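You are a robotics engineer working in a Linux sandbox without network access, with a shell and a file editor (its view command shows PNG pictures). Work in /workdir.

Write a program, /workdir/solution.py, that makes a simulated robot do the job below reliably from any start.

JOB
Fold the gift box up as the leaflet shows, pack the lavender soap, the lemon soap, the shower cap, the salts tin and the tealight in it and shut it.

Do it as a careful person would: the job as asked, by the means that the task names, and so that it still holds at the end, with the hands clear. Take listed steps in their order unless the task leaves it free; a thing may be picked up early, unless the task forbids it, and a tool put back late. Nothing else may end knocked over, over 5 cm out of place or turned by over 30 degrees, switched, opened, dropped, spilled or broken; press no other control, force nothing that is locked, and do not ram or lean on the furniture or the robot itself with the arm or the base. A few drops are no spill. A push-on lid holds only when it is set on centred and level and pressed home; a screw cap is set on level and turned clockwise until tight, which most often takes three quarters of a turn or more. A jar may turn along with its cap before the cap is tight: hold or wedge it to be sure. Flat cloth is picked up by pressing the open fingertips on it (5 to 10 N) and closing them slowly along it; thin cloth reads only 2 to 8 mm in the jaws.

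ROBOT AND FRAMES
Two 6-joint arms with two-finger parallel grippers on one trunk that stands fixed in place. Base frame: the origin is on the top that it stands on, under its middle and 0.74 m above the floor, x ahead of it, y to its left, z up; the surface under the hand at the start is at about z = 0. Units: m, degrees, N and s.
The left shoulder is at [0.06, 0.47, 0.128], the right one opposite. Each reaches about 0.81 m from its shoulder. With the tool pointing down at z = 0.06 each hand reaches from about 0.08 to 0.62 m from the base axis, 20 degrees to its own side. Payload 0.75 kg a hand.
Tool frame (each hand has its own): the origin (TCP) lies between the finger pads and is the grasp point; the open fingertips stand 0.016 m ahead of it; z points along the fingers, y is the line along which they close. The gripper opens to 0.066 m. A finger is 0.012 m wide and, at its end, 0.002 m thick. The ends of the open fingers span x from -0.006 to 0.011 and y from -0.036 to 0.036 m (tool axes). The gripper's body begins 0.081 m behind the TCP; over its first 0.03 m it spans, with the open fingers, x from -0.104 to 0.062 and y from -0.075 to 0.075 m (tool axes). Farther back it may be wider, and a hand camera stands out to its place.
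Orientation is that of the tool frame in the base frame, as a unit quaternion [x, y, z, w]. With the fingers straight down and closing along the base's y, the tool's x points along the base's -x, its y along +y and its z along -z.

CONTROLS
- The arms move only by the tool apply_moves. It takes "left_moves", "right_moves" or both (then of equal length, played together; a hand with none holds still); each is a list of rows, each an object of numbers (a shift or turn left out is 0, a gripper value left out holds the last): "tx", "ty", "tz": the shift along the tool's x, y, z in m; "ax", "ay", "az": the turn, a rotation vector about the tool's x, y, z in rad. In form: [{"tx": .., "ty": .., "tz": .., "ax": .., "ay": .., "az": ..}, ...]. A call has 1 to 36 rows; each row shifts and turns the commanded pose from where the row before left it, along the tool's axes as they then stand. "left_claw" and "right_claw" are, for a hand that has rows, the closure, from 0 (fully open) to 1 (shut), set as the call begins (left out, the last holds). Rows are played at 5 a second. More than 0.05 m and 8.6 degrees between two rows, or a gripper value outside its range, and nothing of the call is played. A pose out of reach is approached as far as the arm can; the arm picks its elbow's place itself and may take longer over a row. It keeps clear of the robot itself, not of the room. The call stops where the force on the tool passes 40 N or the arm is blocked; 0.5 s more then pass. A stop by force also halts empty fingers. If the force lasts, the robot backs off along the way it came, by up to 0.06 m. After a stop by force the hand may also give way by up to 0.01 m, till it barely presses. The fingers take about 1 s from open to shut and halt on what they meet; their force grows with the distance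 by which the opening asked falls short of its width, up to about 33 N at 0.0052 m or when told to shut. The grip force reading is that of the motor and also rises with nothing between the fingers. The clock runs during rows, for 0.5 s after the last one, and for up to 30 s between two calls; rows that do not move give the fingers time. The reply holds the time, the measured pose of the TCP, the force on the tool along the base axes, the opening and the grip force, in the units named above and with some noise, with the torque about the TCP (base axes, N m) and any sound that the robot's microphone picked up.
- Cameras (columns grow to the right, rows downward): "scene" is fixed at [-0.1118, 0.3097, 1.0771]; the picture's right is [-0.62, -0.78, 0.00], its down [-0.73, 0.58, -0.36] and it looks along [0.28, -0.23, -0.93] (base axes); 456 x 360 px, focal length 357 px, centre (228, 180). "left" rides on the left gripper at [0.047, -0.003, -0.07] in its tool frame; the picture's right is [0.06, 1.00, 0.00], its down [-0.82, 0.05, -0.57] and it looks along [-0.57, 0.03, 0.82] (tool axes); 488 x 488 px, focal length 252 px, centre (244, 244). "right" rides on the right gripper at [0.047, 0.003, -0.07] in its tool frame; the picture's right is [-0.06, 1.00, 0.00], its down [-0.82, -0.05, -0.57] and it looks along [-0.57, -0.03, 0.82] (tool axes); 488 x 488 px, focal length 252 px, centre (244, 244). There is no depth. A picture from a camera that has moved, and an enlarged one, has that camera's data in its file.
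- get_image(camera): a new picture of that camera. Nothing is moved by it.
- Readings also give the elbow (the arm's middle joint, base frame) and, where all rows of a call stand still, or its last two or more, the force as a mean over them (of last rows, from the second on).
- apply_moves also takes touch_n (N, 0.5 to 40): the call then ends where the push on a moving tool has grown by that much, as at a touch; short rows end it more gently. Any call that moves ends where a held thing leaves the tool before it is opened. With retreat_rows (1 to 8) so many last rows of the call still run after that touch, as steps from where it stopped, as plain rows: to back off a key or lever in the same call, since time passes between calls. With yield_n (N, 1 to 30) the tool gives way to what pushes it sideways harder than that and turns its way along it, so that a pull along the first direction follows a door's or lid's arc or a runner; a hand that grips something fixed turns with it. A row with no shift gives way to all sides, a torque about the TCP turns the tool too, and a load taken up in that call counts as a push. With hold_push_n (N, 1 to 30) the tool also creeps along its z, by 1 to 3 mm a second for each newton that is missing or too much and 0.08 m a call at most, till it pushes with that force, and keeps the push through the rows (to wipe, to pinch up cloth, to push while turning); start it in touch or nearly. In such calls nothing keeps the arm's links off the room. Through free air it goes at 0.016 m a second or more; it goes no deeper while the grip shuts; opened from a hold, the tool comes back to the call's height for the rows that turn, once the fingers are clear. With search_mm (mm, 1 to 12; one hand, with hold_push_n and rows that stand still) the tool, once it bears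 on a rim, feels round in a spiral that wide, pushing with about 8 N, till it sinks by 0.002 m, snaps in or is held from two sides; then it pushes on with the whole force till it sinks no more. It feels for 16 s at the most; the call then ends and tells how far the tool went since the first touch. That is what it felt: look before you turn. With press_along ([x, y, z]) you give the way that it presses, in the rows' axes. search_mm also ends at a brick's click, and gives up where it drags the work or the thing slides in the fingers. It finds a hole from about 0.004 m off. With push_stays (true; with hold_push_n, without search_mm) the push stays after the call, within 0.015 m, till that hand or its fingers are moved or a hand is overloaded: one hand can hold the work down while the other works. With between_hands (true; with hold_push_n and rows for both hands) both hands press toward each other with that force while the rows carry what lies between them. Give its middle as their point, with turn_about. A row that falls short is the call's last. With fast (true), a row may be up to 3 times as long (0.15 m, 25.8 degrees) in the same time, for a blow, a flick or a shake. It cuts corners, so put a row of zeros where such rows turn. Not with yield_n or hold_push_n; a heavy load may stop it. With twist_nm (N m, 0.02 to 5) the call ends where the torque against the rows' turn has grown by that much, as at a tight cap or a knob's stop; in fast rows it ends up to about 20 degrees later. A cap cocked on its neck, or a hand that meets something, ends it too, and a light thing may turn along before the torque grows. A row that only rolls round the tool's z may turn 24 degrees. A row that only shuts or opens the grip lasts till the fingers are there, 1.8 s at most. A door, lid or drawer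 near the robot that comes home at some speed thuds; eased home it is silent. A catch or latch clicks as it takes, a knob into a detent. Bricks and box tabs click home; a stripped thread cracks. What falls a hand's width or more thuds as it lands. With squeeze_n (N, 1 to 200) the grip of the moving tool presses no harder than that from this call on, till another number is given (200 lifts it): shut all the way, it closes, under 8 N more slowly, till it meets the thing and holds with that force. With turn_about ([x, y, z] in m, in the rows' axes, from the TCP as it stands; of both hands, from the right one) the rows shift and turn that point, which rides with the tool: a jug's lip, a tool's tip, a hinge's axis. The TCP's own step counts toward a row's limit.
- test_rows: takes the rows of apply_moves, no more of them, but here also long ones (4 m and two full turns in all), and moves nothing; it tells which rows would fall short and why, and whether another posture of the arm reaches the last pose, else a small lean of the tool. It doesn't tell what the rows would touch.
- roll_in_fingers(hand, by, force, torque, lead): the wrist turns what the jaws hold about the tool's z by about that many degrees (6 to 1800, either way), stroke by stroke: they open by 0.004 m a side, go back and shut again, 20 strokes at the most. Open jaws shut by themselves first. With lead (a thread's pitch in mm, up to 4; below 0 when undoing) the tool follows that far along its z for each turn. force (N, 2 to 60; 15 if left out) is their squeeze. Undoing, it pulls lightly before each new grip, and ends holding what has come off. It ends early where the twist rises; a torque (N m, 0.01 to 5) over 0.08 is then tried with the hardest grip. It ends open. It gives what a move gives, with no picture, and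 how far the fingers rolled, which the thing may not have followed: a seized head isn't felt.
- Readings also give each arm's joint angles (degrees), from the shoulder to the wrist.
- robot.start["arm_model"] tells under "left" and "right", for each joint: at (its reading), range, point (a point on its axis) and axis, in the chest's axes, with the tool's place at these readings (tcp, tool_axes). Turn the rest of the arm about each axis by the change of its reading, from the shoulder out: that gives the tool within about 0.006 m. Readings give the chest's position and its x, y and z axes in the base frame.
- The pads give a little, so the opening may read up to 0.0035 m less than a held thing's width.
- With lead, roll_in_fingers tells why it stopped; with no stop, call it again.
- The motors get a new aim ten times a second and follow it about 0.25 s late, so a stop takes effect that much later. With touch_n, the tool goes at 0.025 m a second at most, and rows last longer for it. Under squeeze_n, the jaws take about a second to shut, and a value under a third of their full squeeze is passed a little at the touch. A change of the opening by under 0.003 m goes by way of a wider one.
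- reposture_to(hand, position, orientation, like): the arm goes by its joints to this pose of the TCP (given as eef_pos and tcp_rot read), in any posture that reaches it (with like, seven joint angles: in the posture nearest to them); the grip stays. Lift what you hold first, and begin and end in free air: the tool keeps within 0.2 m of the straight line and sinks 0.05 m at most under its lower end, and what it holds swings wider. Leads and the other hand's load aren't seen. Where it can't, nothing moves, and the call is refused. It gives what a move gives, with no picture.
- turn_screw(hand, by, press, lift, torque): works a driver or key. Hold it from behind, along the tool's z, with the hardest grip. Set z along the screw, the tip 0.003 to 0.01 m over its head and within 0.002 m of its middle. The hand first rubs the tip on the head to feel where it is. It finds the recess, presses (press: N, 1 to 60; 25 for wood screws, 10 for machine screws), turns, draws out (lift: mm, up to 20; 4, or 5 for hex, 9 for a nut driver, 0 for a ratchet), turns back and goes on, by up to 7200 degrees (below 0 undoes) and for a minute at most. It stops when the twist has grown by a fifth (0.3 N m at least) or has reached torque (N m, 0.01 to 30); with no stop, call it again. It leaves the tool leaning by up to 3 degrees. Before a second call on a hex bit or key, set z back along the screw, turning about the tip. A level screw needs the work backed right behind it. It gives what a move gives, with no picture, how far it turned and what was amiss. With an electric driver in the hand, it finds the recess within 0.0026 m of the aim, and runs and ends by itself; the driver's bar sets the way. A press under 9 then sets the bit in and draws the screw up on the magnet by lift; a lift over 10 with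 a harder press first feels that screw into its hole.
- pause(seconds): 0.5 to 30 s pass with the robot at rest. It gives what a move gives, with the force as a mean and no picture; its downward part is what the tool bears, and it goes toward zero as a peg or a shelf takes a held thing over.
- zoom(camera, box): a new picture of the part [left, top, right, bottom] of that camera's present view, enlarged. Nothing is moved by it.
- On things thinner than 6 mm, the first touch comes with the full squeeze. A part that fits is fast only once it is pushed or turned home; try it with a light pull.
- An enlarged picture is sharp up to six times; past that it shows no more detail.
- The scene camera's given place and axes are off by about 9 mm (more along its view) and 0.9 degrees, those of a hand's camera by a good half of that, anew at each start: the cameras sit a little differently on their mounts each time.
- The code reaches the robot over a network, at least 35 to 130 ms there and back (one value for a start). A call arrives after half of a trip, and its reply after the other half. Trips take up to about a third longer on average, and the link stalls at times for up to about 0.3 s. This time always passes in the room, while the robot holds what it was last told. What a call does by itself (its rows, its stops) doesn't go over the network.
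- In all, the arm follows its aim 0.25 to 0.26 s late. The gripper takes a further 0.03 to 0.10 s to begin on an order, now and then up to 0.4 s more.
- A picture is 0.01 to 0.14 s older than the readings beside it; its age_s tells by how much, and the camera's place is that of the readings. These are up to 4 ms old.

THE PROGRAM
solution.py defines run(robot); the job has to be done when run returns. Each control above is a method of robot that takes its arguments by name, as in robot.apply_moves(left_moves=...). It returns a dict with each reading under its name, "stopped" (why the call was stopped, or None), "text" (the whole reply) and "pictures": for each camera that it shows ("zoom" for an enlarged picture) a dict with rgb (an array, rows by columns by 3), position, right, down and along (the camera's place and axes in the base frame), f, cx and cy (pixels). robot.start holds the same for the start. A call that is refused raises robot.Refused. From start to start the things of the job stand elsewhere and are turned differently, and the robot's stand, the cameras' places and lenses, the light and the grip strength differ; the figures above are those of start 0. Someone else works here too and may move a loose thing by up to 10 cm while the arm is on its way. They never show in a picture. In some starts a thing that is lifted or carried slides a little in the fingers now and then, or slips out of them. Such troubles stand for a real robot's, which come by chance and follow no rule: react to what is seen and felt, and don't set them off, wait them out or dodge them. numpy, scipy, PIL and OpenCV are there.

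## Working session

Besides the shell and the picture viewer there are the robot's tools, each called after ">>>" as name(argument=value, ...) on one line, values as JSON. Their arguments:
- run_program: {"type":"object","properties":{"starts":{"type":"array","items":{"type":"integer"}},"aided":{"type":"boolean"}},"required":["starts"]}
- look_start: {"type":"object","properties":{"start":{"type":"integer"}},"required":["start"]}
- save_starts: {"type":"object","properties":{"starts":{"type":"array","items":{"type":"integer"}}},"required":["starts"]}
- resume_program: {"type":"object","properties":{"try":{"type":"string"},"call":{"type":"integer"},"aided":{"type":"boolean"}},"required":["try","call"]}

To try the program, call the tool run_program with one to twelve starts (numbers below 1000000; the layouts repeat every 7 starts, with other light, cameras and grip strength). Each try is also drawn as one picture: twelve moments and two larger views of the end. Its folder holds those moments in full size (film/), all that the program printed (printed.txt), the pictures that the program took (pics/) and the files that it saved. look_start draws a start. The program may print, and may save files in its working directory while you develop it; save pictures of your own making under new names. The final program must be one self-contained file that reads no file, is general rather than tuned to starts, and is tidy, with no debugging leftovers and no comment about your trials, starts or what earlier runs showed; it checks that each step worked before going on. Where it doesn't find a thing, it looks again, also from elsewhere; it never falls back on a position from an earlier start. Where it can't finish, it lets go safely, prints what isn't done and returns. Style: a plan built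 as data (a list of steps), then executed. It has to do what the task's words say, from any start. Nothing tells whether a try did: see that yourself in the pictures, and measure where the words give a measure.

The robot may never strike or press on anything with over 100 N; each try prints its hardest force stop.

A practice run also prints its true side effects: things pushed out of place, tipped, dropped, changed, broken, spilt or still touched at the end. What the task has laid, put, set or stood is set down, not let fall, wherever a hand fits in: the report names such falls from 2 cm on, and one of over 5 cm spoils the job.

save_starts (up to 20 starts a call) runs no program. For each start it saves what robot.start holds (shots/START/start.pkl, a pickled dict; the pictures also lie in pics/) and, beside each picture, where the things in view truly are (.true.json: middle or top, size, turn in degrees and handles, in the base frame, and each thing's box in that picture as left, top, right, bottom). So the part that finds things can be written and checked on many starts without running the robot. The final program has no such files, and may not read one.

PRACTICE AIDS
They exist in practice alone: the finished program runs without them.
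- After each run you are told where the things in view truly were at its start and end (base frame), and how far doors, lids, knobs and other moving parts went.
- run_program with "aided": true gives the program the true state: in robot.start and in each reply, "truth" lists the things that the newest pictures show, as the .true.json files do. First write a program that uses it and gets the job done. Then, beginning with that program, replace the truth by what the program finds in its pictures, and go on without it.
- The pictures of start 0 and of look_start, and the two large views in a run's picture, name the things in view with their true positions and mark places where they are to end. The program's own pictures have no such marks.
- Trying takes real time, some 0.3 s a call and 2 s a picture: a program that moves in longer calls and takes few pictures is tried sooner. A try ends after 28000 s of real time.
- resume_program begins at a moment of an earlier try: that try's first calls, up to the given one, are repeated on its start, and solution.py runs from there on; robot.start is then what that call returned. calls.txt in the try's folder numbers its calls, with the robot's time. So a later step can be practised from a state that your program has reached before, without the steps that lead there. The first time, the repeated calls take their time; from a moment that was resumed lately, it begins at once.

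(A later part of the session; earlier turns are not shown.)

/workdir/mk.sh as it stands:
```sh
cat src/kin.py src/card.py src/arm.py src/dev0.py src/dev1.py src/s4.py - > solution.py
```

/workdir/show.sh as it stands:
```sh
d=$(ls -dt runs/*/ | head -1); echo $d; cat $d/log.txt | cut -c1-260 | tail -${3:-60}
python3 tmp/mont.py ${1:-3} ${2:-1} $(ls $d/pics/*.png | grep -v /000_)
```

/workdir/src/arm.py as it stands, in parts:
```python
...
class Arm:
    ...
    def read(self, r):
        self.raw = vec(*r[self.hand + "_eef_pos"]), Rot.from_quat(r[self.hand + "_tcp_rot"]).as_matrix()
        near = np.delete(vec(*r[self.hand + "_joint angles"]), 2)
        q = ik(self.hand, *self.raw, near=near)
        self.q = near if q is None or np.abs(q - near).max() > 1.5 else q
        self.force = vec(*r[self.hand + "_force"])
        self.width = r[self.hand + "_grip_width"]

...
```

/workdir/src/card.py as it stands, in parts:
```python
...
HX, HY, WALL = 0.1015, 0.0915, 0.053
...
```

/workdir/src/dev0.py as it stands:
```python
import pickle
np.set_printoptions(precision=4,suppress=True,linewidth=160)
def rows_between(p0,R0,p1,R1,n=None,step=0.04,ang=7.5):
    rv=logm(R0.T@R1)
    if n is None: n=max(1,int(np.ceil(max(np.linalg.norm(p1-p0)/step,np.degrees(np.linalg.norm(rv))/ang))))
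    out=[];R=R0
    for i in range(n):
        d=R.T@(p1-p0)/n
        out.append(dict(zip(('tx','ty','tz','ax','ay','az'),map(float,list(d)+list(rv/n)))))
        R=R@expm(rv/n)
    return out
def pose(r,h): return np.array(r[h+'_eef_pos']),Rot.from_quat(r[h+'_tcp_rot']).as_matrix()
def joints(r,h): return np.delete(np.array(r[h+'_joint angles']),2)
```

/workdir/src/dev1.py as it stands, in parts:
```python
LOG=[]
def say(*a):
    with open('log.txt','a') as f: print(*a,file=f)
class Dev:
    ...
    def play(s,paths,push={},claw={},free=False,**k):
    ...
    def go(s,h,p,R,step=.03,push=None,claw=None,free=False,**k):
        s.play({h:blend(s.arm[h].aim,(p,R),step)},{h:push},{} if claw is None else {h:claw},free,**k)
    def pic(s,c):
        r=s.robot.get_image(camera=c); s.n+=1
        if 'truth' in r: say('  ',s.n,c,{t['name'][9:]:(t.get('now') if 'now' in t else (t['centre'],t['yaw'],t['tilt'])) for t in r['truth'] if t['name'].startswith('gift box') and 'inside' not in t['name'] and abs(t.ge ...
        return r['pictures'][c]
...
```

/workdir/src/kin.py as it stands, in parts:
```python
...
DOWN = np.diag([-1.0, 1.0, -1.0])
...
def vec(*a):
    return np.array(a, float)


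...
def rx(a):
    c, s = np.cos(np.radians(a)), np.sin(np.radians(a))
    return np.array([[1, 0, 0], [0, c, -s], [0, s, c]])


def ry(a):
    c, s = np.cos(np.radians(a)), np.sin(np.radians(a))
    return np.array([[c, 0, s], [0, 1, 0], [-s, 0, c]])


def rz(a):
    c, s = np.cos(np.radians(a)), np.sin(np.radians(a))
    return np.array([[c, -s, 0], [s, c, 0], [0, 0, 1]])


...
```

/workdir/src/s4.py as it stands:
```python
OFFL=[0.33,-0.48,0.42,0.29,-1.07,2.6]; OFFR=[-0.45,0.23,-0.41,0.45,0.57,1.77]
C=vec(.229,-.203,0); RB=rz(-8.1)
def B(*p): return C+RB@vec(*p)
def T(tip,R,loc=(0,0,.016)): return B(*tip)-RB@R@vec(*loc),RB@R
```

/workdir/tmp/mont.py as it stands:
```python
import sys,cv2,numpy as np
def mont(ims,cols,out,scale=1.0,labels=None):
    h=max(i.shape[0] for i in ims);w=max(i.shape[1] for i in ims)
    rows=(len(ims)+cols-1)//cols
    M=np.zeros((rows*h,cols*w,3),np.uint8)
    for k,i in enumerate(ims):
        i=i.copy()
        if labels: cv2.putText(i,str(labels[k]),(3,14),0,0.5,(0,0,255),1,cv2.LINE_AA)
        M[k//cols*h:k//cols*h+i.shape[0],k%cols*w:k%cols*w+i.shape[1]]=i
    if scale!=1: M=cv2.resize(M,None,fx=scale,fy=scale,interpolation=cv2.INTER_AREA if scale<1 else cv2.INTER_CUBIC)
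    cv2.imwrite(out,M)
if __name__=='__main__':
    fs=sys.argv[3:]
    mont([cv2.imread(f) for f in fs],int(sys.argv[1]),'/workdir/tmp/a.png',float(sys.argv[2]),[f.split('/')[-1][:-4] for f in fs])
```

View /workdir/tmp/a.png

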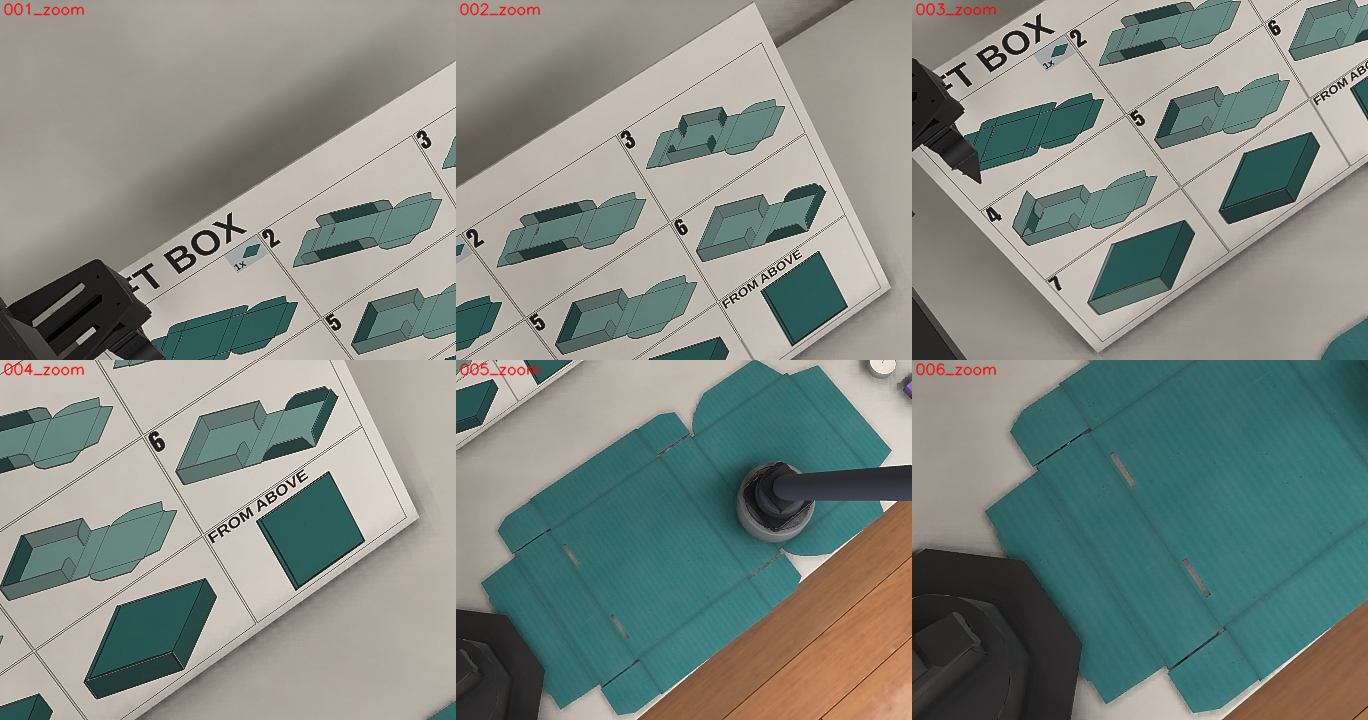

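```bash
cd /workdir; sed -n '/^def run/,$p' runs/013_start4/solution.py; cat runs/013_start4/log.txt | cut -c1-200; python3 -c "
import pickle,numpy as np
s,n,d=pickle.load(open('runs/014_start4/st45.pkl','rb'))
print(d['left']['aim'],d['left']['q'],d['right']['aim'],d['right']['q'])"
```

```text
def run(robot):
    global C,RB
    d=Dev(robot)
    RL=rx(-25)@rz(-90)@DOWN
    d.go('left',*T((-.04,.02,.1),RL),claw=0.,free=True)
    d.go('left',*T((-.04,.02,.02),RL),free=True)
    d.go('left',*T((-.04,.02,.007),RL),step=.01)
    hold=T((-.04,.02,.008),RL)
    d.go('left',*hold,push=vec(0,0,-18))
    lo=(0,-.033,.016)
    d.go('right',*T((.17,.0,.1),ry(25)@rz(90)@DOWN,lo),claw=0,free=True)
    for tilt,f,step in ((25,8,.01),(5,8,.01),(5,8,.002),(45,8,.01),(12,14,.004)):
        say('TRIAL',tilt,f,step)
        R=ry(tilt)@rz(88)@DOWN
        d.go('right',*T((.165,.0,.012),R,lo),free=True)
        d.go('right',*T((.162,.0,0),R,lo),step=.005,push=vec(0,0,-2))
        d.play({'right':blend(d.arm['right'].aim,T((.153,.0,0),R,lo),.004),'left':[hold]},{'right':RB@vec(-f,0,-2),'left':RB@vec(f*.5,0,-18)})
        def arc(a): return T((HX+.052*np.cos(np.radians(a)),0,.052*np.sin(np.radians(a))),R,lo)
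        d.go('right',*arc(16),step=step,push=RB@vec(-f,0,0))
        d.pic('right')
        d.play({'right':blend(d.arm['right'].aim,T((.165,.0,.02),R,lo),.01),'left':[hold]},{'left':RB@vec(0,0,-18)})
        d.pic('right')
1 l err [ 2.2 -0.2  3.7] [ 0.2 -0.7 -0.2] F [-2.   6.8 -1. ] w 0.066 dq   
2 l err [ 0.9  2.2 -2.6] [ 0.4 -0.5 -0. ] F [-1.   2.7 -0.8] w 0.066 dq   
3 l err [1.3 0.2 2.7] [-0.1 -0.4 -0. ] F [-2.4  6.8  0.5] w 0.066 dq   
4 l err [1.4 0.7 1.3] [ 0.2 -0.3  0.1] F [ 0.8 -3.7 13.6] w 0.066 dq [-0.  -2.6 -0.9 -0.1 -0.1  0.2]  
5 r err [-0.1 -1.6  3.7] [-0.6 -0.6 -0.1] F [-3.4 -2.7 -0.2] w 0.066 dq   
TRIAL 25 8 0.01
6 r err [ 0.2 -0.9 -0.8] [-0.1 -0.2  0.2] F [2.  1.9 0.7] w 0.066 dq   
7 r err [ 0.8 -2.2  0.9] [-0.3 -0.1 -0.2] F [-3.8 -3.1  2.5] w 0.0655 dq [-0.2 -0.9 -0.2 -0.2  0.3  0.3]  
8 r err [ 1.5 -0.3  0.7] [ 0.  -0.3 -0.2] F [11.7 -1.1 -0.8] w 0.0659 dq [-1.1 -0.1 -0.9 -1.  -0.7 -0. ]  
8 l err [1.4 0.7 1.2] [ 0.2 -0.3  0.1] F [-6.2  4.3 22.6] w 0.066 dq [ 0.9 -4.5 -1.7  1.1 -0.1  0.3]  
9 r err [-7.1  5.5  1. ] [0.2 1.3 0.5] F [ 3.9  1.4 -1.1] w 0.0659 dq [-0.2  0.5 -0.4 -0.1  0.1  0. ]  
   10 right {'': ([0.229, -0.203, 0.002], -8.0, 0), 'right side': 0.5}
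11 r err [ 1.6 -0.   1. ] [-0.2 -0.  -0.2] F [-1.8 -0.5  0.1] w 0.0659 dq   
11 l err [1.4 0.9 1.2] [ 0.1 -0.3  0. ] F [-0.5 -2.1 21.5] w 0.066 dq [-0.1 -4.3 -1.7  0.5 -0.7  0.1]  
   12 right {'': ([0.229, -0.203, 0.002], -8.0, 0), 'right side': 0.5}
TRIAL 5 8 0.01
13 r err [ 1.3 -0.3 -0.3] [-0.2 -0.1  0. ] F [ 2.9  3.3 -0.4] w 0.0659 dq   
14 r err [-0.8 -1.8  0.2] [-0.4  0.2 -0. ] F [-2.  -0.6  5.7] w 0.0654 dq [-0.1 -0.8 -0.2 -0.2  0.5  0.1]  
15 r err [ 1.  -1.7  0.2] [-0.1 -0.1 -0.1] F [15.3  1.7 -0.1] w 0.066 dq [-1.2 -0.  -0.8 -1.4 -0.5 -0.1]  
15 l err [1.1 0.6 1.2] [ 0.2 -0.3 -0.1] F [-6.9  4.8 21.4] w 0.066 dq [ 0.9 -4.5 -1.7  1.1 -0.2 -0. ]  
16 r err [ 0.3 -2.2 -0.2] [-0.3  0.3 -0.3] F [ 8.7 -3.5 -4.2] w 0.066 dq [-1.2  0.3 -0.3 -1.3 -0.5 -0. ]  
   17 right {'': ([0.227, -0.203, 0.002], -8.0, 0), 'right side': 15.4}
18 r err [ 0.2 -1.2  0.8] [-0.2  0.   0.1] F [-3.5 -1.9 -0.4] w 0.066 dq   
18 l err [0.7 0.9 1.2] [-0.1 -0.3 -0.2] F [-0.3 -2.3 19.8] w 0.0656 dq [-0.  -4.5 -1.2  0.6 -1.1 -0.2]  
   19 right {'': ([0.227, -0.203, 0.002], -8.0, 0)}
TRIAL 5 8 0.002
20 r err [-0.8 -0.7  0. ] [-0.2  0.2  0. ] F [0.  0.1 0.9] w 0.066 dq   
21 r err [ 0.2 -0.9 -0.1] [-0.4  0.  -0.1] F [-2.1 -0.9  8.4] w 0.0653 dq [-0.1 -0.6 -0.5 -0.3  0.4  0.3]  
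22 r err [ 0.2 -0.6  0.1] [ 0.2  0.1 -0.1] F [13.5  1.8  2.6] w 0.066 dq [-1.2 -0.1 -0.7 -1.  -0.7 -0.3]  
22 l err [0.5 1.  1.2] [ 0.2 -0.2 -0.2] F [-4.7 -0.4 23.2] w 0.0656 dq [ 0.9 -4.6 -1.4  1.3 -0.4 -0.2]  
23 r err [-0.1 -1.  -0.4] [-0.   0.2  0. ] F [10.7  0.  -2.6] w 0.066 dq [-1.1  0.3 -0.3 -1.1 -0.8 -0.3]  
   24 right {'': ([0.227, -0.203, 0.002], -9.0, 0), 'right side': 15.2}
25 r err [ 0.7 -0.4  0.2] [-0.1  0.3 -0.1] F [-1.7 -0.2  0.1] w 0.066 dq   
25 l err [0.3 1.1 1.1] [ 0.1 -0.2 -0.3] F [ 0.2 -4.5 27.6] w 0.0656 dq [-0.  -4.8 -1.2  0.7 -0.8 -0.3]  
   26 right {'': ([0.227, -0.203, 0.002], -9.0, 0), 'right side': 0.9}
TRIAL 45 8 0.01
27 r err [ 2.3 -0.4  2.7] [ 0.3 -0.3 -0.3] F [-1.5 -0.4 -0.1] w 0.066 dq   
28 r err [ 1.2 -1.1  0.7] [ 0.  -0.1 -0.3] F [2.4 0.1 8.9] w 0.0649 dq [-0.3 -0.9 -0.3  0.2  0.2  0.1]  
29 r err [-0.1  1.   1. ] [ 0.4 -0.3 -0.1] F [14.3  2.1  2.1] w 0.0661 dq [-1.  -0.3 -0.5 -0.4 -0.7 -0.1]  
29 l err [0.3 1.  1.1] [ 0.2 -0.2 -0.2] F [-3.6 -4.5 26.4] w 0.0656 dq [ 1.  -4.7 -1.2  1.3 -0.5 -0.2]  
30 r err [-0.1  1.  -0.3] [-0.  -0.2  0. ] F [10.1  0.  -3.1] w 0.0661 dq [-0.8  0.3 -0.3 -0.8 -0.9 -0. ]  
   31 right {'': ([0.227, -0.203, 0.002], -9.0, 0), 'right side': 14.6}
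32 r err [0.1 0.7 1.4] [-0.1 -0.2 -0.4] F [-3.3 -1.7  0.2] w 0.0661 dq   
32 l err [0.2 0.9 1.1] [ 0.4 -0.4 -0.2] F [-1.9  6.5 25.6] w 0.0656 dq [ 0.1 -4.5 -1.8  0.3 -0.1 -0. ]  
   33 right {'': ([0.227, -0.203, 0.002], -9.0, 0), 'right side': 1.1}
TRIAL 12 14 0.004
34 r err [-0.2 -1.2 -2.1] [-0.3  0.1  0.1] F [3.6 2.6 0.4] w 0.0661 dq   
35 r err [ 0.4 -1.2  0.1] [-0.3  0.1 -0.4] F [-0.2 -0.7  9.5] w 0.065 dq [-0.1 -0.7 -0.4 -0.2  0.4  0.5]  
36 r err [-0.5 -0.2  0.4] [0.2 0.  0. ] F [18.8 -0.7  0.4] w 0.0661 dq [-1.8 -0.3 -1.  -1.8 -1.3 -0.3]  
36 l err [-0.   1.1  1.2] [ 0.2 -0.3 -0.3] F [-9.1 -0.2 22.9] w 0.0657 dq [ 1.8 -4.1 -1.5  1.8 -0.2 -0.3]  
37 r err [-1.5 -0.5  0.8] [ 0.1  0.3 -0.1] F [18.1 -2.  -1.1] w 0.0661 dq [-1.7 -0.1 -0.4 -1.8 -1.4 -0.2]  
   38 right {'': ([0.226, -0.203, 0.002], -9.0, 0), 'right side': 16.9}
39 r err [-0.9 -1.9  0.2] [-0.4 -0.  -0.1] F [-2.2 -0.3 -0.7] w 0.066 dq   
39 l err [-0.3  1.1  1.2] [ 0.4 -0.2 -0.3] F [-3.7  7.6 20.5] w 0.0657 dq [ 0.1 -4.6 -1.7  0.5 -0.2 -0.2]  
   40 right {'': ([0.226, -0.203, 0.002], -9.0, 0), 'right side': 2.0}
(array([ 0.19316984, -0.17086904,  0.02250092]), array([[ 1.27699884e-01,  9.90023658e-01, -5.95474337e-02],
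       [ 8.97266150e-01, -1.40901232e-01, -4.18402077e-01],
       [-4.22618262e-01, -2.58779051e-17, -9.06307787e-01]])) [ 75.1772164   54.97076918  44.31230783  10.28429891  59.22799812
 -29.19481655] (array([ 0.3518582 , -0.24094568,  0.02923239]), array([[-0.18382004, -0.97917512, -0.0861758 ],
       [-0.98295521,  0.18338267,  0.01303286],
       [ 0.00304169,  0.08710265, -0.9961947 ]])) [ 36.74112315  15.03294224 110.06579959   3.56144987  57.8126418
 -46.87111881]
```

View /workdir/runs/014_start4/film.png

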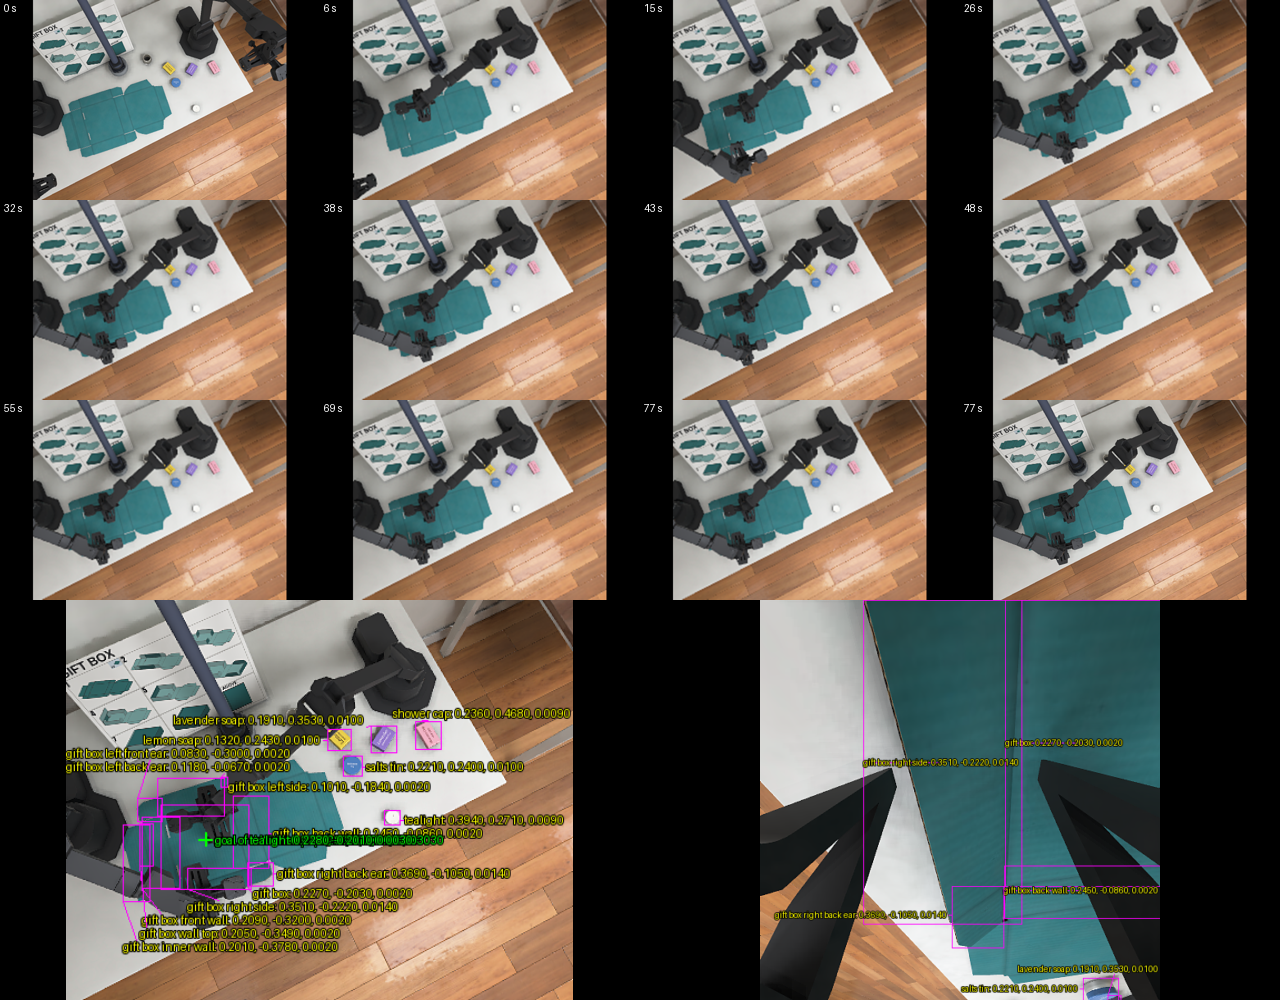

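```bash
cd /workdir; sh mk.sh <<'EOF'
def run(robot):
    global C,RB
    d=Dev(robot,('014_start4',45))
    C=vec(.227,-.203,0); RB=rz(-8.6)
    RL=ry(-15)@rx(-25)@rz(-90)@DOWN
    d.go('left',*T((-.04,.02,.02),rx(-25)@rz(-90)@DOWN))
    d.go('left',*T((-.05,.04,.02),RL))
    hold=T((-.05,.04,.012),RL)
    d.go('left',*hold,push=vec(0,0,-15))
    R=ry(25)@rz(88)@DOWN
    def arc(a,r=.038): return T((HX+r*np.cos(np.radians(a)),-.03,.002+r*np.sin(np.radians(a))),R)
    d.go('right',*T((.17,-.03,.08),R))
    d.go('right',*T((.18,-.03,.02),R),claw=1)
    d.go('right',*T((.165,-.03,.005),R))
    for top,wait in ((90,0),(90,0),(90,100),(120,0),(140,0),(160,0),(160,0),(160,100)):
        say('TOP',top,wait)
        d.play({'right':[arc(3,.055)]+[arc(a) for a in range(5,top+1,15)]+[arc(top)]})
        if wait: robot.pause(seconds=wait/5)
        d.pic('right')
        d.play({'right':[arc(a) for a in range(top-10,9,-15)]+[arc(3,.06)]})
        d.pic('right')
EOF
```

```text
(no output)
```

>>> resume_program(try="014_start4", call=46, aided=true)

```text
start 4: the program ran to its end; ended at 176 s after 40 calls; force stops 0; side effects: welcome is still touched; picture: runs/015_start4/film.png
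truly, at the start (base frame, m): gift box middle [0.229, -0.203, 0.002], turned -8.0 degrees; lavender soap middle [0.191, 0.353, 0.01], turned 120.0 degrees; gift box inside top [0.229, -0.201, 0.003], turned -8.0 degrees; lemon soap middle [0.132, 0.243, 0.01], turned -162.0 degrees; shower cap middle [0.236, 0.468, 0.009], turned -178.0 degrees; salts tin middle [0.221, 0.24, 0.01], turned 62.0 degrees; tealight middle [0.394, 0.271, 0.009], turned 116.0 degrees; gift box right front ear middle [0.339, -0.337, 0.002], turned to -0.0 degrees (shut 90.0, open 0.0); gift box inner wall middle [0.204, -0.379, 0.002], turned to -0.0 degrees (shut 90.0, open 0.0); gift box wall top middle [0.208, -0.35, 0.002], turned to -0.0 degrees (shut 90.0, open 0.0); gift box front wall middle [0.212, -0.32, 0.002], turned to -0.0 degrees (shut 90.0, open 0.0); gift box right side middle [0.355, -0.221, 0.002], turned to 0.0 degrees (shut 90.0, open 0.0); gift box left front ear middle [0.085, -0.301, 0.002], turned to -0.0 degrees (shut 90.0, open 0.0); gift box right back ear middle [0.372, -0.105, 0.002], turned to 0.0 degrees (shut 90.0, open 0.0)
truly, at the end (base frame, m): gift box middle [0.221, -0.208, 0.002], turned -12.0 degrees; lavender soap middle [0.191, 0.353, 0.01], turned 120.0 degrees; gift box inside top [0.222, -0.206, 0.003], turned -12.0 degrees; lemon soap middle [0.132, 0.243, 0.01], turned -162.0 degrees; shower cap middle [0.236, 0.468, 0.009], turned -178.0 degrees; salts tin middle [0.221, 0.24, 0.01], turned 62.0 degrees; tealight middle [0.394, 0.271, 0.009], turned 116.0 degrees; gift box right side middle [0.322, -0.229, 0.028], turned to 87.4 degrees (shut 90.0, open 0.0); gift box left side middle [0.096, -0.181, 0.002], turned to 0.6 degrees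 (shut 90.0, open 0.0); gift box back wall middle [0.246, -0.092, 0.002], turned to 0.1 degrees (shut 90.0, open 0.0); gift box left back ear middle [0.121, -0.066, 0.002], turned to 0.1 degrees (shut 90.0, open 0.0); gift box right front ear middle [0.304, -0.345, 0.028], turned to -12.9 degrees (shut 90.0, open 0.0); gift box right back ear middle [0.352, -0.117, 0.028], turned to -12.9 degrees (shut 90.0, open 0.0); gift box front wall middle [0.197, -0.324, 0.002], turned to 0.1 degrees (shut 90.0, open 0.0); gift box left front ear middle [0.072, -0.296, 0.002], turned to -0.0 degrees (shut 90.0, open 0.0); gift box lid middle [0.269, 0.018, 0.002], turned to -0.1 degrees (shut 90.0, open 0.0)
truly, parts that move: gift box right front ear turns from 90 (shut) to 0 (open) degrees: -0 at the start, -27.9 to -0 on the way, -12.9 at the end; gift box inner wall turns from 90 (shut) to 0 (open) degrees: -0 at the start, -0 to -0 on the way, -0 at the end; gift box wall top turns from 90 (shut) to 0 (open) degrees: -0 at the start, -0 to -0 on the way, -0 at the end; gift box front wall turns from 90 (shut) to 0 (open) degrees: -0 at the start, -0 to 0.2 on the way, 0.1 at the end; gift box right side turns from 90 (shut) to 0 (open) degrees: 0 at the start, 0 to 146.6 on the way, 87.4 at the end; gift box left front ear turns from 90 (shut) to 0 (open) degrees: -0 at the start, -0 to -0 on the way, -0 at the end; gift box right back ear turns from 90 (shut) to 0 (open) degrees: 0 at the start, -27.9 to 0 on the way, -12.9 at the end; gift box left side turns from 90 (shut) to 0 (open) degrees: 0.1 at the start, 0.1 to 0.6 on the way, 0.6 at the end
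```

```bash
cd /workdir; sh show.sh 4 0.6 70 | grep -v " [lr] err" ; grep " r err" runs/015_start4/log.txt | cut -c1-90
```

```text
runs/015_start4/
TOP 90 0
   53 right {'': ([0.224, -0.205, 0.002], -10.0, 0), 'right side': 82.5}
   55 right {'': ([0.224, -0.205, 0.002], -10.0, 0), 'right side': 37.2}
TOP 90 0
   57 right {'': ([0.223, -0.206, 0.002], -11.0, 0), 'right side': 83.8, 'left side': 0.6}
   59 right {'': ([0.223, -0.206, 0.002], -11.0, 0), 'right side': 43.7, 'left side': 0.6}
TOP 90 100
   61 right {'': ([0.222, -0.206, 0.002], -11.0, 0), 'right side': 84.0, 'left side': 0.6}
   63 right {'': ([0.222, -0.207, 0.002], -11.0, 0), 'right side': 48.4, 'left side': 0.6}
TOP 120 0
   65 right {'': ([0.221, -0.207, 0.002], -12.0, 0), 'right side': 106.4, 'left side': 0.6}
   67 right {'': ([0.221, -0.208, 0.002], -12.0, 0), 'right side': 54.5, 'left side': 0.6}
TOP 140 0
   69 right {'': ([0.221, -0.208, 0.002], -12.0, 0), 'right side': 129.5, 'left side': 0.6}
   71 right {'': ([0.221, -0.208, 0.002], -12.0, 0), 'right side': 66.7, 'left side': 0.6}
TOP 160 0
   73 right {'': ([0.221, -0.208, 0.002], -12.0, 0), 'right side': 143.4, 'left side': 0.6, 'right front ear': -18.8, 'right back ear': -18.8}
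   75 right {'': ([0.221, -0.208, 0.002], -12.0, 0), 'right side': 75.2, 'left side': 0.6, 'right front ear': -4.9, 'right back ear': -4.9}
TOP 160 0
   77 right {'': ([0.221, -0.208, 0.002], -12.0, 0), 'right side': 143.2, 'left side': 0.6, 'right front ear': -19.0, 'right back ear': -18.9}
   79 right {'': ([0.221, -0.208, 0.002], -12.0, 0), 'right side': 79.3, 'left side': 0.6, 'right front ear': -5.7, 'right back ear': -5.6}
TOP 160 100
   81 right {'': ([0.221, -0.208, 0.002], -12.0, 0), 'right side': 146.6, 'left side': 0.6, 'right front ear': -27.9, 'right back ear': -27.9}
   83 right {'': ([0.221, -0.208, 0.002], -12.0, 0), 'right side': 87.4, 'left side': 0.6, 'right front ear': -12.9, 'right back ear': -12.9}
49 r err [-0.1  0.4  2.7] [ 0.3 -0.2 -0.4] F [-3.2 -1.3 -1.5] w 0.066 dq   
50 r err [ 1.5 -0.5  2.1] [ 0.  -0.2 -0.4] F [2.  0.6 0. ] w 0.0002 dq   
51 r err [1.4 0.3 1.4] [ 0.3 -0.2 -0.1] F [ 0.2  0.1 -1.3] w 0.0002 dq   
52 r err [ 6.2 -1.5  4.6] [ 0.1 -1.1 -0.8] F [ 6.1 -0.8  3.5] w 0.0002 dq   
54 r err [-0.   0.2  3.2] [ 0.2 -0.4 -0.3] F [-4.4 -2.4 -0.3] w 0.0002 dq   
56 r err [ 3.1 -1.8 -1.8] [-0.3 -0.5 -0.3] F [ 4.5  0.8 -1.8] w 0.0002 dq   
58 r err [ 0.6 -0.2  1.7] [-0.  -0.4 -0.6] F [-2.9 -1.4 -0.3] w 0.0002 dq   
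60 r err [ 3.4 -0.5  0.9] [-0.2 -0.7 -0.3] F [ 4.6 -0.4 -1.5] w 0.0002 dq   
62 r err [0.6 1.3 2.6] [-0.1 -0.5 -0.4] F [-3.2 -2.   0.2] w 0.0002 dq   
64 r err [ 4.9 -1.1  2.8] [ 0.  -1.2 -0.6] F [ 5.2 -0.2  0.4] w 0.0002 dq   
66 r err [1.9 0.9 4.4] [ 0.2 -0.5 -0.1] F [-2.5 -1.4  0. ] w 0.0002 dq   
68 r err [2.3 0.2 4. ] [ 0.3 -1.1 -0.9] F [ 2.  -1.5 -0.4] w 0.0002 dq   
70 r err [ 0.7 -0.3  2.4] [ 0.  -0.4 -0.4] F [-1.7 -1.6 -0.2] w 0.0002 dq   
72 r err [3.6 1.5 8.5] [ 0.6 -0.7 -0.7] F [ 2.3 -2.7 16.9] w 0.0002 dq   
74 r err [1.  1.  2.1] [ 0.2 -0.4 -0.1] F [-1.5 -1.3  0.7] w 0.0002 dq   
76 r err [4.2 0.5 7.8] [ 0.6 -0.7 -0.6] F [ 2.3 -1.3 15.3] w 0.0002 dq   
78 r err [-0.1  1.   3.5] [-0.1 -0.3 -0.4] F [-1.8 -0.2 -0.5] w 0.0002 dq   
80 r err [2.7 0.2 8.3] [ 0.4 -0.8 -0.6] F [ 1.8 -3.4 16.4] w 0.0002 dq   
82 r err [0.5 0.5 2.9] [-0.  -0.5 -0.3] F [-1.2 -0.5  0.5] w 0.0002 dq   
```

View /workdir/tmp/a.png

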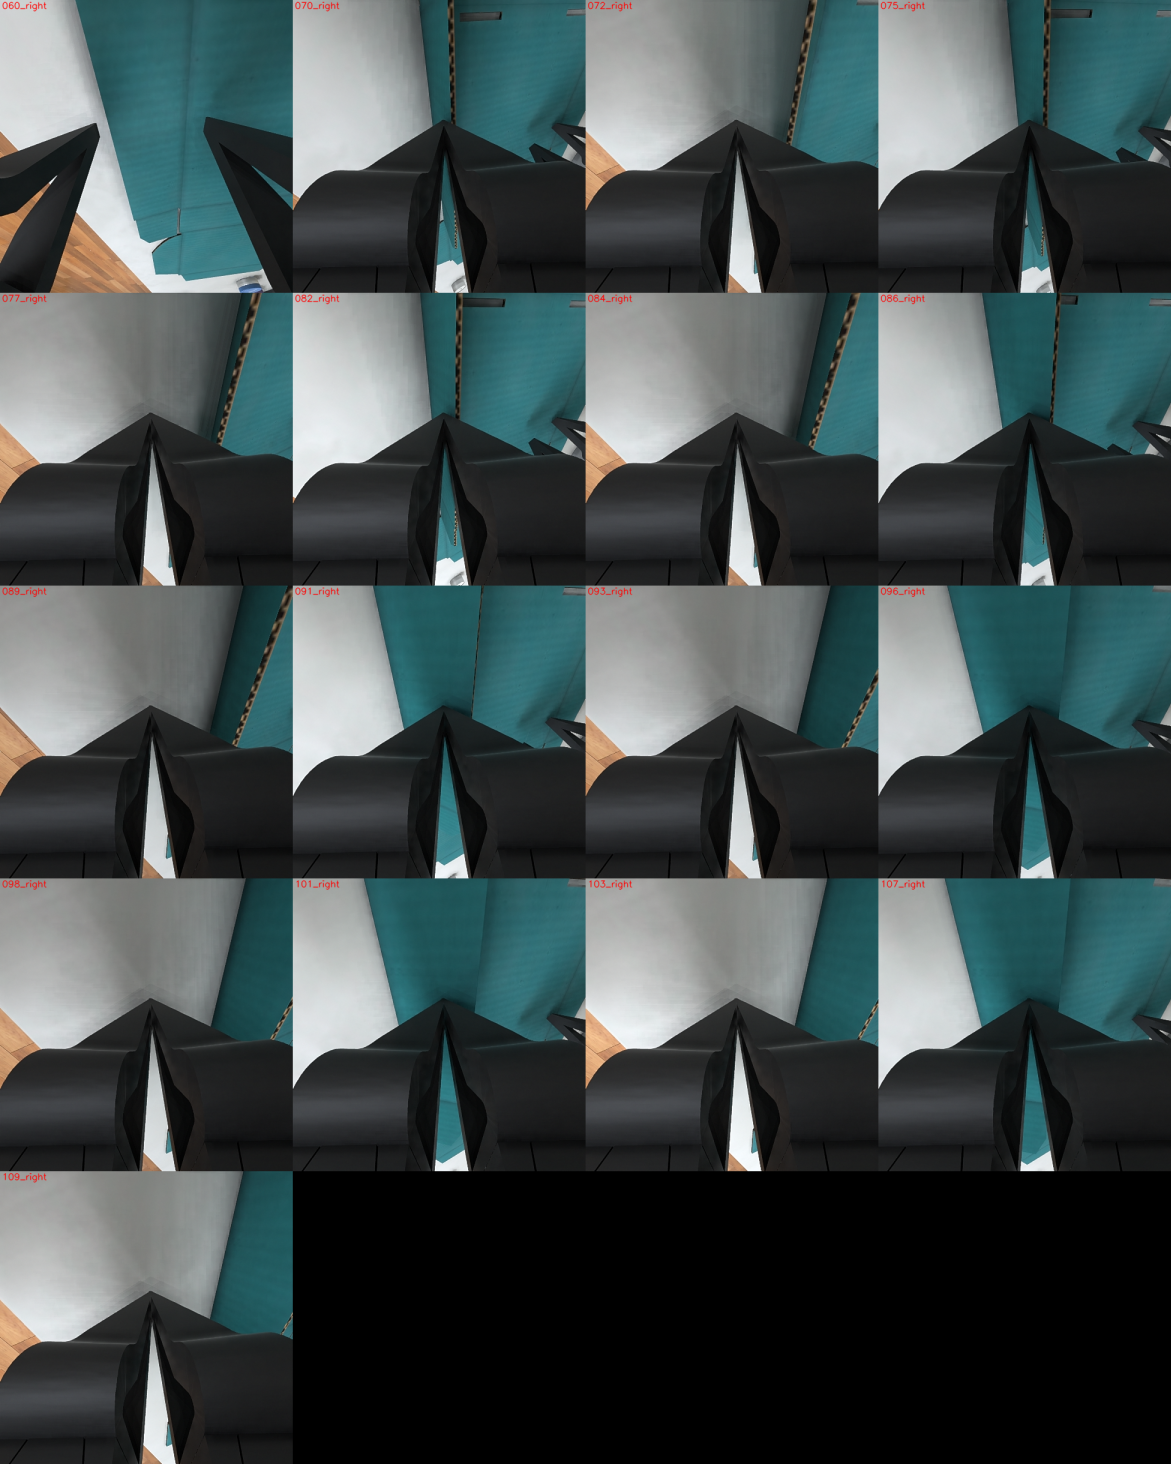

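```bash
cd /workdir
sh mk.sh <<'EOF'
def run(robot):
    d=Dev(robot)
    def test(**t):
        k={}
        for h,(p,R) in t.items():
            k[h+'_moves']=rows_between(*d.arm[h].command,p,R,n=12)
        r=robot.test_rows(**k)
        say({h:(p.round(3),) for h,(p,R) in t.items()},r['text'][:420], [x for x in r if x not in('text',)] if not LOG else ''); LOG.append(1)
    test(right=(vec(0,0,.1),rz(80)@DOWN))
    test(right=(vec(0,-.08,.02),rz(90)@DOWN))
    test(right=(vec(0,-.15,.02),rz(90)@DOWN))
    test(right=(vec(.15,-.36,.02),DOWN))
    test(right=(vec(.15,-.36,.02),rx(25)@DOWN))
    test(right=(vec(.2,-.36,.02),rx(25)@DOWN))
    test(right=(vec(.2,-.36,.02),rx(40)@DOWN))
    test(right=(vec(.1,-.36,.02),DOWN))
    test(right=(vec(.2,-.05,.02),rz(90)@DOWN),left=(vec(.2,.05,.02),rz(-90)@DOWN))
    test(right=(vec(.2,-.09,.02),rz(90)@DOWN),left=(vec(.2,.09,.02),rz(-90)@DOWN))
    test(right=(vec(.2,-.06,.02),DOWN),left=(vec(.2,.06,.02),DOWN))
EOF
```

```text
(no output)
```

>>> run_program(starts=[4])

```text
start 4: the program ran to its end; ended at 1 s after 11 calls; force stops 0; side effects: none; picture: runs/016_start4/film.png
truly, at the start (base frame, m): gift box middle [0.229, -0.203, 0.002], turned -8.0 degrees; lavender soap middle [0.191, 0.353, 0.01], turned 120.0 degrees; gift box inside top [0.229, -0.201, 0.003], turned -8.0 degrees; lemon soap middle [0.132, 0.243, 0.01], turned -162.0 degrees; shower cap middle [0.236, 0.468, 0.009], turned -178.0 degrees; salts tin middle [0.221, 0.24, 0.01], turned 62.0 degrees; tealight middle [0.394, 0.271, 0.009], turned 116.0 degrees; gift box right front ear middle [0.339, -0.337, 0.002], turned to -0.0 degrees (shut 90.0, open 0.0); gift box inner wall middle [0.204, -0.379, 0.002],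 turned to -0.0 degrees (shut 90.0, open 0.0); gift box wall top middle [0.208, -0.35, 0.002], turned to -0.0 degrees (shut 90.0, open 0.0); gift box front wall middle [0.212, -0.32, 0.002], turned to -0.0 degrees (shut 90.0, open 0.0); gift box right side middle [0.355, -0.221, 0.002], turned to 0.0 degrees (shut 90.0, open 0.0); gift box left front ear middle [0.085, -0.301, 0.002], turned to -0.0 degrees (shut 90.0, open 0.0); gift box right back ear middle [0.372, -0.105, 0.002], turned to 0.0 degrees (shut 90.0, open 0.0)
truly, at the end (base frame, m): gift box middle [0.229, -0.203, 0.002], turned -8.0 degrees; lavender soap middle [0.191, 0.353, 0.01], turned 120.0 degrees; gift box inside top [0.229, -0.201, 0.003], turned -8.0 degrees; lemon soap middle [0.132, 0.243, 0.01], turned -162.0 degrees; shower cap middle [0.236, 0.468, 0.009], turned -178.0 degrees; salts tin middle [0.221, 0.24, 0.01], turned 62.0 degrees; tealight middle [0.394, 0.271, 0.009], turned 116.0 degrees; gift box right front ear middle [0.339, -0.337, 0.002], turned to -0.0 degrees (shut 90.0, open 0.0); gift box inner wall middle [0.204, -0.379, 0.002], turned to -0.0 degrees (shut 90.0, open 0.0); gift box wall top middle [0.208, -0.35, 0.002], turned to -0.0 degrees (shut 90.0, open 0.0); gift box front wall middle [0.212, -0.32, 0.002], turned to -0.0 degrees (shut 90.0, open 0.0); gift box right side middle [0.355, -0.221, 0.002], turned to 0.0 degrees (shut 90.0, open 0.0); gift box left front ear middle [0.085, -0.301, 0.002], turned to -0.0 degrees (shut 90.0, open 0.0); gift box right back ear middle [0.372, -0.105, 0.002], turned to 0.0 degrees (shut 90.0, open 0.0)
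truly, parts that move: gift box right front ear turns from 90 (shut) to 0 (open) degrees: -0 at the start, -0 to -0 on the way, -0 at the end; gift box inner wall turns from 90 (shut) to 0 (open) degrees: -0 at the start, -0 to -0 on the way, -0 at the end; gift box wall top turns from 90 (shut) to 0 (open) degrees: -0 at the start, -0 to -0 on the way, -0 at the end; gift box front wall turns from 90 (shut) to 0 (open) degrees: -0 at the start, -0 to -0 on the way, -0 at the end; gift box right side turns from 90 (shut) to 0 (open) degrees: 0 at the start, 0 to 0 on the way, 0 at the end; gift box left front ear turns from 90 (shut) to 0 (open) degrees: -0 at the start, -0 to -0 on the way, -0 at the end; gift box right back ear turns from 90 (shut) to 0 (open) degrees: 0 at the start, 0 to 0 on the way, 0 at the end
```

```bash
cd /workdir; cat $(ls -dt runs/*/ | head -1)/log.txt
```

```text
{'right': (array([0. , 0. , 0.1]),)} right hand would fall short: row 11, 12 (row 11: the arm would meet the robot's body; short by 0.023 m and 3.0 degrees; no clear posture reaches the last pose from here) ['stopped', 'right hand would fall short', 'pictures']
{'right': (array([ 0.  , -0.08,  0.02]),)} right hand would fall short: row 12 (row 12: the arm would meet the robot's body; short by 0.034 m and 5.0 degrees; no clear posture reaches the last pose from here; it does with the tool turned by [0.0, -30.0, 0.0] degrees about the base axes) 
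{'right': (array([ 0.  , -0.15,  0.02]),)} every row is in reach 
{'right': (array([ 0.15, -0.36,  0.02]),)} right hand would fall short: row 11, 12 (row 11: the arm would meet the robot's body; short by 0.019 m and 0.0 degrees; no clear posture reaches the last pose from here) 
{'right': (array([ 0.15, -0.36,  0.02]),)} right hand would fall short: row 10, 11, 12 (row 10: the arm would meet the robot's body; short by 0.004 m and 0.0 degrees; no clear posture reaches the last pose from here) 
{'right': (array([ 0.2 , -0.36,  0.02]),)} every row is in reach 
{'right': (array([ 0.2 , -0.36,  0.02]),)} right hand would fall short: row 12 (row 12: the arm would meet the robot's body; short by 0.015 m and 2.0 degrees; no clear posture reaches the last pose from here; it does with the tool turned by [-15.0, 0.0, 0.0] degrees about the base axes) 
{'right': (array([ 0.1 , -0.36,  0.02]),)} right hand would fall short: row 9, 10, 11, 12 (row 9: the arm would meet the robot's body; short by 0.009 m and 0.0 degrees; no clear posture reaches the last pose from here) 
{'right': (array([ 0.2 , -0.05,  0.02]),), 'left': (array([0.2 , 0.05, 0.02]),)} left hand would fall short: row 12 (row 12: the arm would meet the other arm; short by 0.015 m and 3.0 degrees; another posture of the arm reaches the last pose)
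right hand would fall short: row 12 (row 12: the arm would meet the other arm; short by 0.022 m and 4.0 degrees; another posture of the arm reaches the last pose) 
{'right': (array([ 0.2 , -0.09,  0.02]),), 'left': (array([0.2 , 0.09, 0.02]),)} every row is in reach 
{'right': (array([ 0.2 , -0.06,  0.02]),), 'left': (array([0.2 , 0.06, 0.02]),)} every row is in reach 
```

```bash
cd /workdir; cat > tmp/map.py <<'EOF'
import pickle,json,glob,sys
exec(open('src/kin.py').read()); exec(open('src/card.py').read())
sys.path.insert(0,'tmp'); from mont import mont
ims=[]
for L in range(7):
    things={}
    for n in (L,L+7):
        for f in glob.glob(f'shots/{n}/pics/*.true.json'):
            t=json.load(open(f)); t=t if isinstance(t,list) else t['things']
            for x in t: things[x['name']]=x
    s=pickle.load(open(f'shots/{L}/start.pkl','rb')); c=s['pictures']['scene']
    m=-1 if L in(0,2,5) else 1
    S=450
    xs,ys=np.meshgrid(0.6-np.arange(int(.85*S))/S,(0.6-np.arange(int(1.2*S))/S)*m,indexing='ij')
    P=np.stack([xs,ys,0*xs],-1)-c['position']; w=P@c['along']
    im=cv2.remap(np.ascontiguousarray(c['rgb'][...,::-1]),np.float32(P@c['right']/w*c['f']+c['cx']),np.float32(P@c['down']/w*c['f']+c['cy']),cv2.INTER_LINEAR)
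    def px(x,y): return int((0.6-y*m)*S),int((0.6-x)*S)
    for g in np.arange(-.2,.61,.1):
        for h in np.arange(-.6,.61,.1): cv2.circle(im,px(g,h),1,(0,0,255),-1)
    cv2.circle(im,px(0,0),4,(0,255,255),1)
    for y in(.47,-.47): cv2.circle(im,px(.06,y),4,(0,255,255),1)
    print(L,{k[:8]:(v['centre'][0],round(m*v['centre'][1],3),v['yaw']) for k,v in things.items() if not k.startswith('gift box ')})
    ims.append(im)
mont(ims,3,'tmp/a.png',1,list(range(7)))
EOF
python3 tmp/map.py
```

```text
0 {'gift box': (0.054, -0.174, 177.0), 'lavender': (-0.007, 0.293, -89.0), 'lemon so': (0.235, 0.161, 27.0), 'shower c': (0.214, 0.365, -2.0), 'salts ti': (0.139, 0.264, -96.0), 'tealight': (0.06, 0.262, -76.0), 'leaflet': (0.428, -0.255, -89.0), 'socket c': (0.32, 0.11, -98.0)}
1 {'gift box': (0.151, -0.222, 4.0), 'lavender': (0.271, 0.378, 110.0), 'lemon so': (0.108, 0.326, -141.0), 'shower c': (0.199, 0.511, 153.0), 'tealight': (0.241, 0.302, 86.0), 'salts ti': (0.151, 0.215, 77.0)}
2 {'gift box': (0.076, -0.246, 147.0), 'lavender': (0.069, 0.32, -84.0), 'lemon so': (0.124, 0.169, 20.0), 'shower c': (0.216, 0.44, -2.0), 'salts ti': (0.205, 0.09, -101.0), 'tealight': (0.041, 0.141, -80.0), 'socket c': (0.32, 0.11, -98.0), 'leaflet': (0.457, -0.246, -92.0)}
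3 {'gift box': (0.202, -0.157, -30.0), 'lavender': (0.125, 0.351, 108.0), 'lemon so': (0.158, 0.256, -164.0), 'shower c': (0.273, 0.477, 134.0), 'salts ti': (0.063, 0.103, 71.0), 'tealight': (0.318, 0.235, 76.0)}
4 {'gift box': (0.229, -0.203, -8.0), 'lavender': (0.191, 0.353, 120.0), 'lemon so': (0.132, 0.243, -162.0), 'shower c': (0.236, 0.468, -178.0), 'salts ti': (0.221, 0.24, 62.0), 'tealight': (0.394, 0.271, 116.0)}
5 {'gift box': (0.124, -0.208, 151.0), 'lavender': (0.124, 0.231, -55.0), 'lemon so': (0.263, 0.228, -5.0), 'shower c': (0.236, 0.352, 2.0), 'salts ti': (0.196, 0.109, -120.0), 'tealight': (0.018, 0.215, -128.0), 'socket c': (0.32, 0.11, -98.0), 'leaflet': (0.462, -0.185, -82.0)}
6 {'gift box': (0.168, -0.202, 2.0), 'lavender': (0.171, 0.356, 118.0), 'lemon so': (0.089, 0.291, 177.0), 'shower c': (0.256, 0.416, 179.0), 'salts ti': (0.187, 0.232, 62.0), 'tealight': (0.293, 0.212, 121.0)}
```

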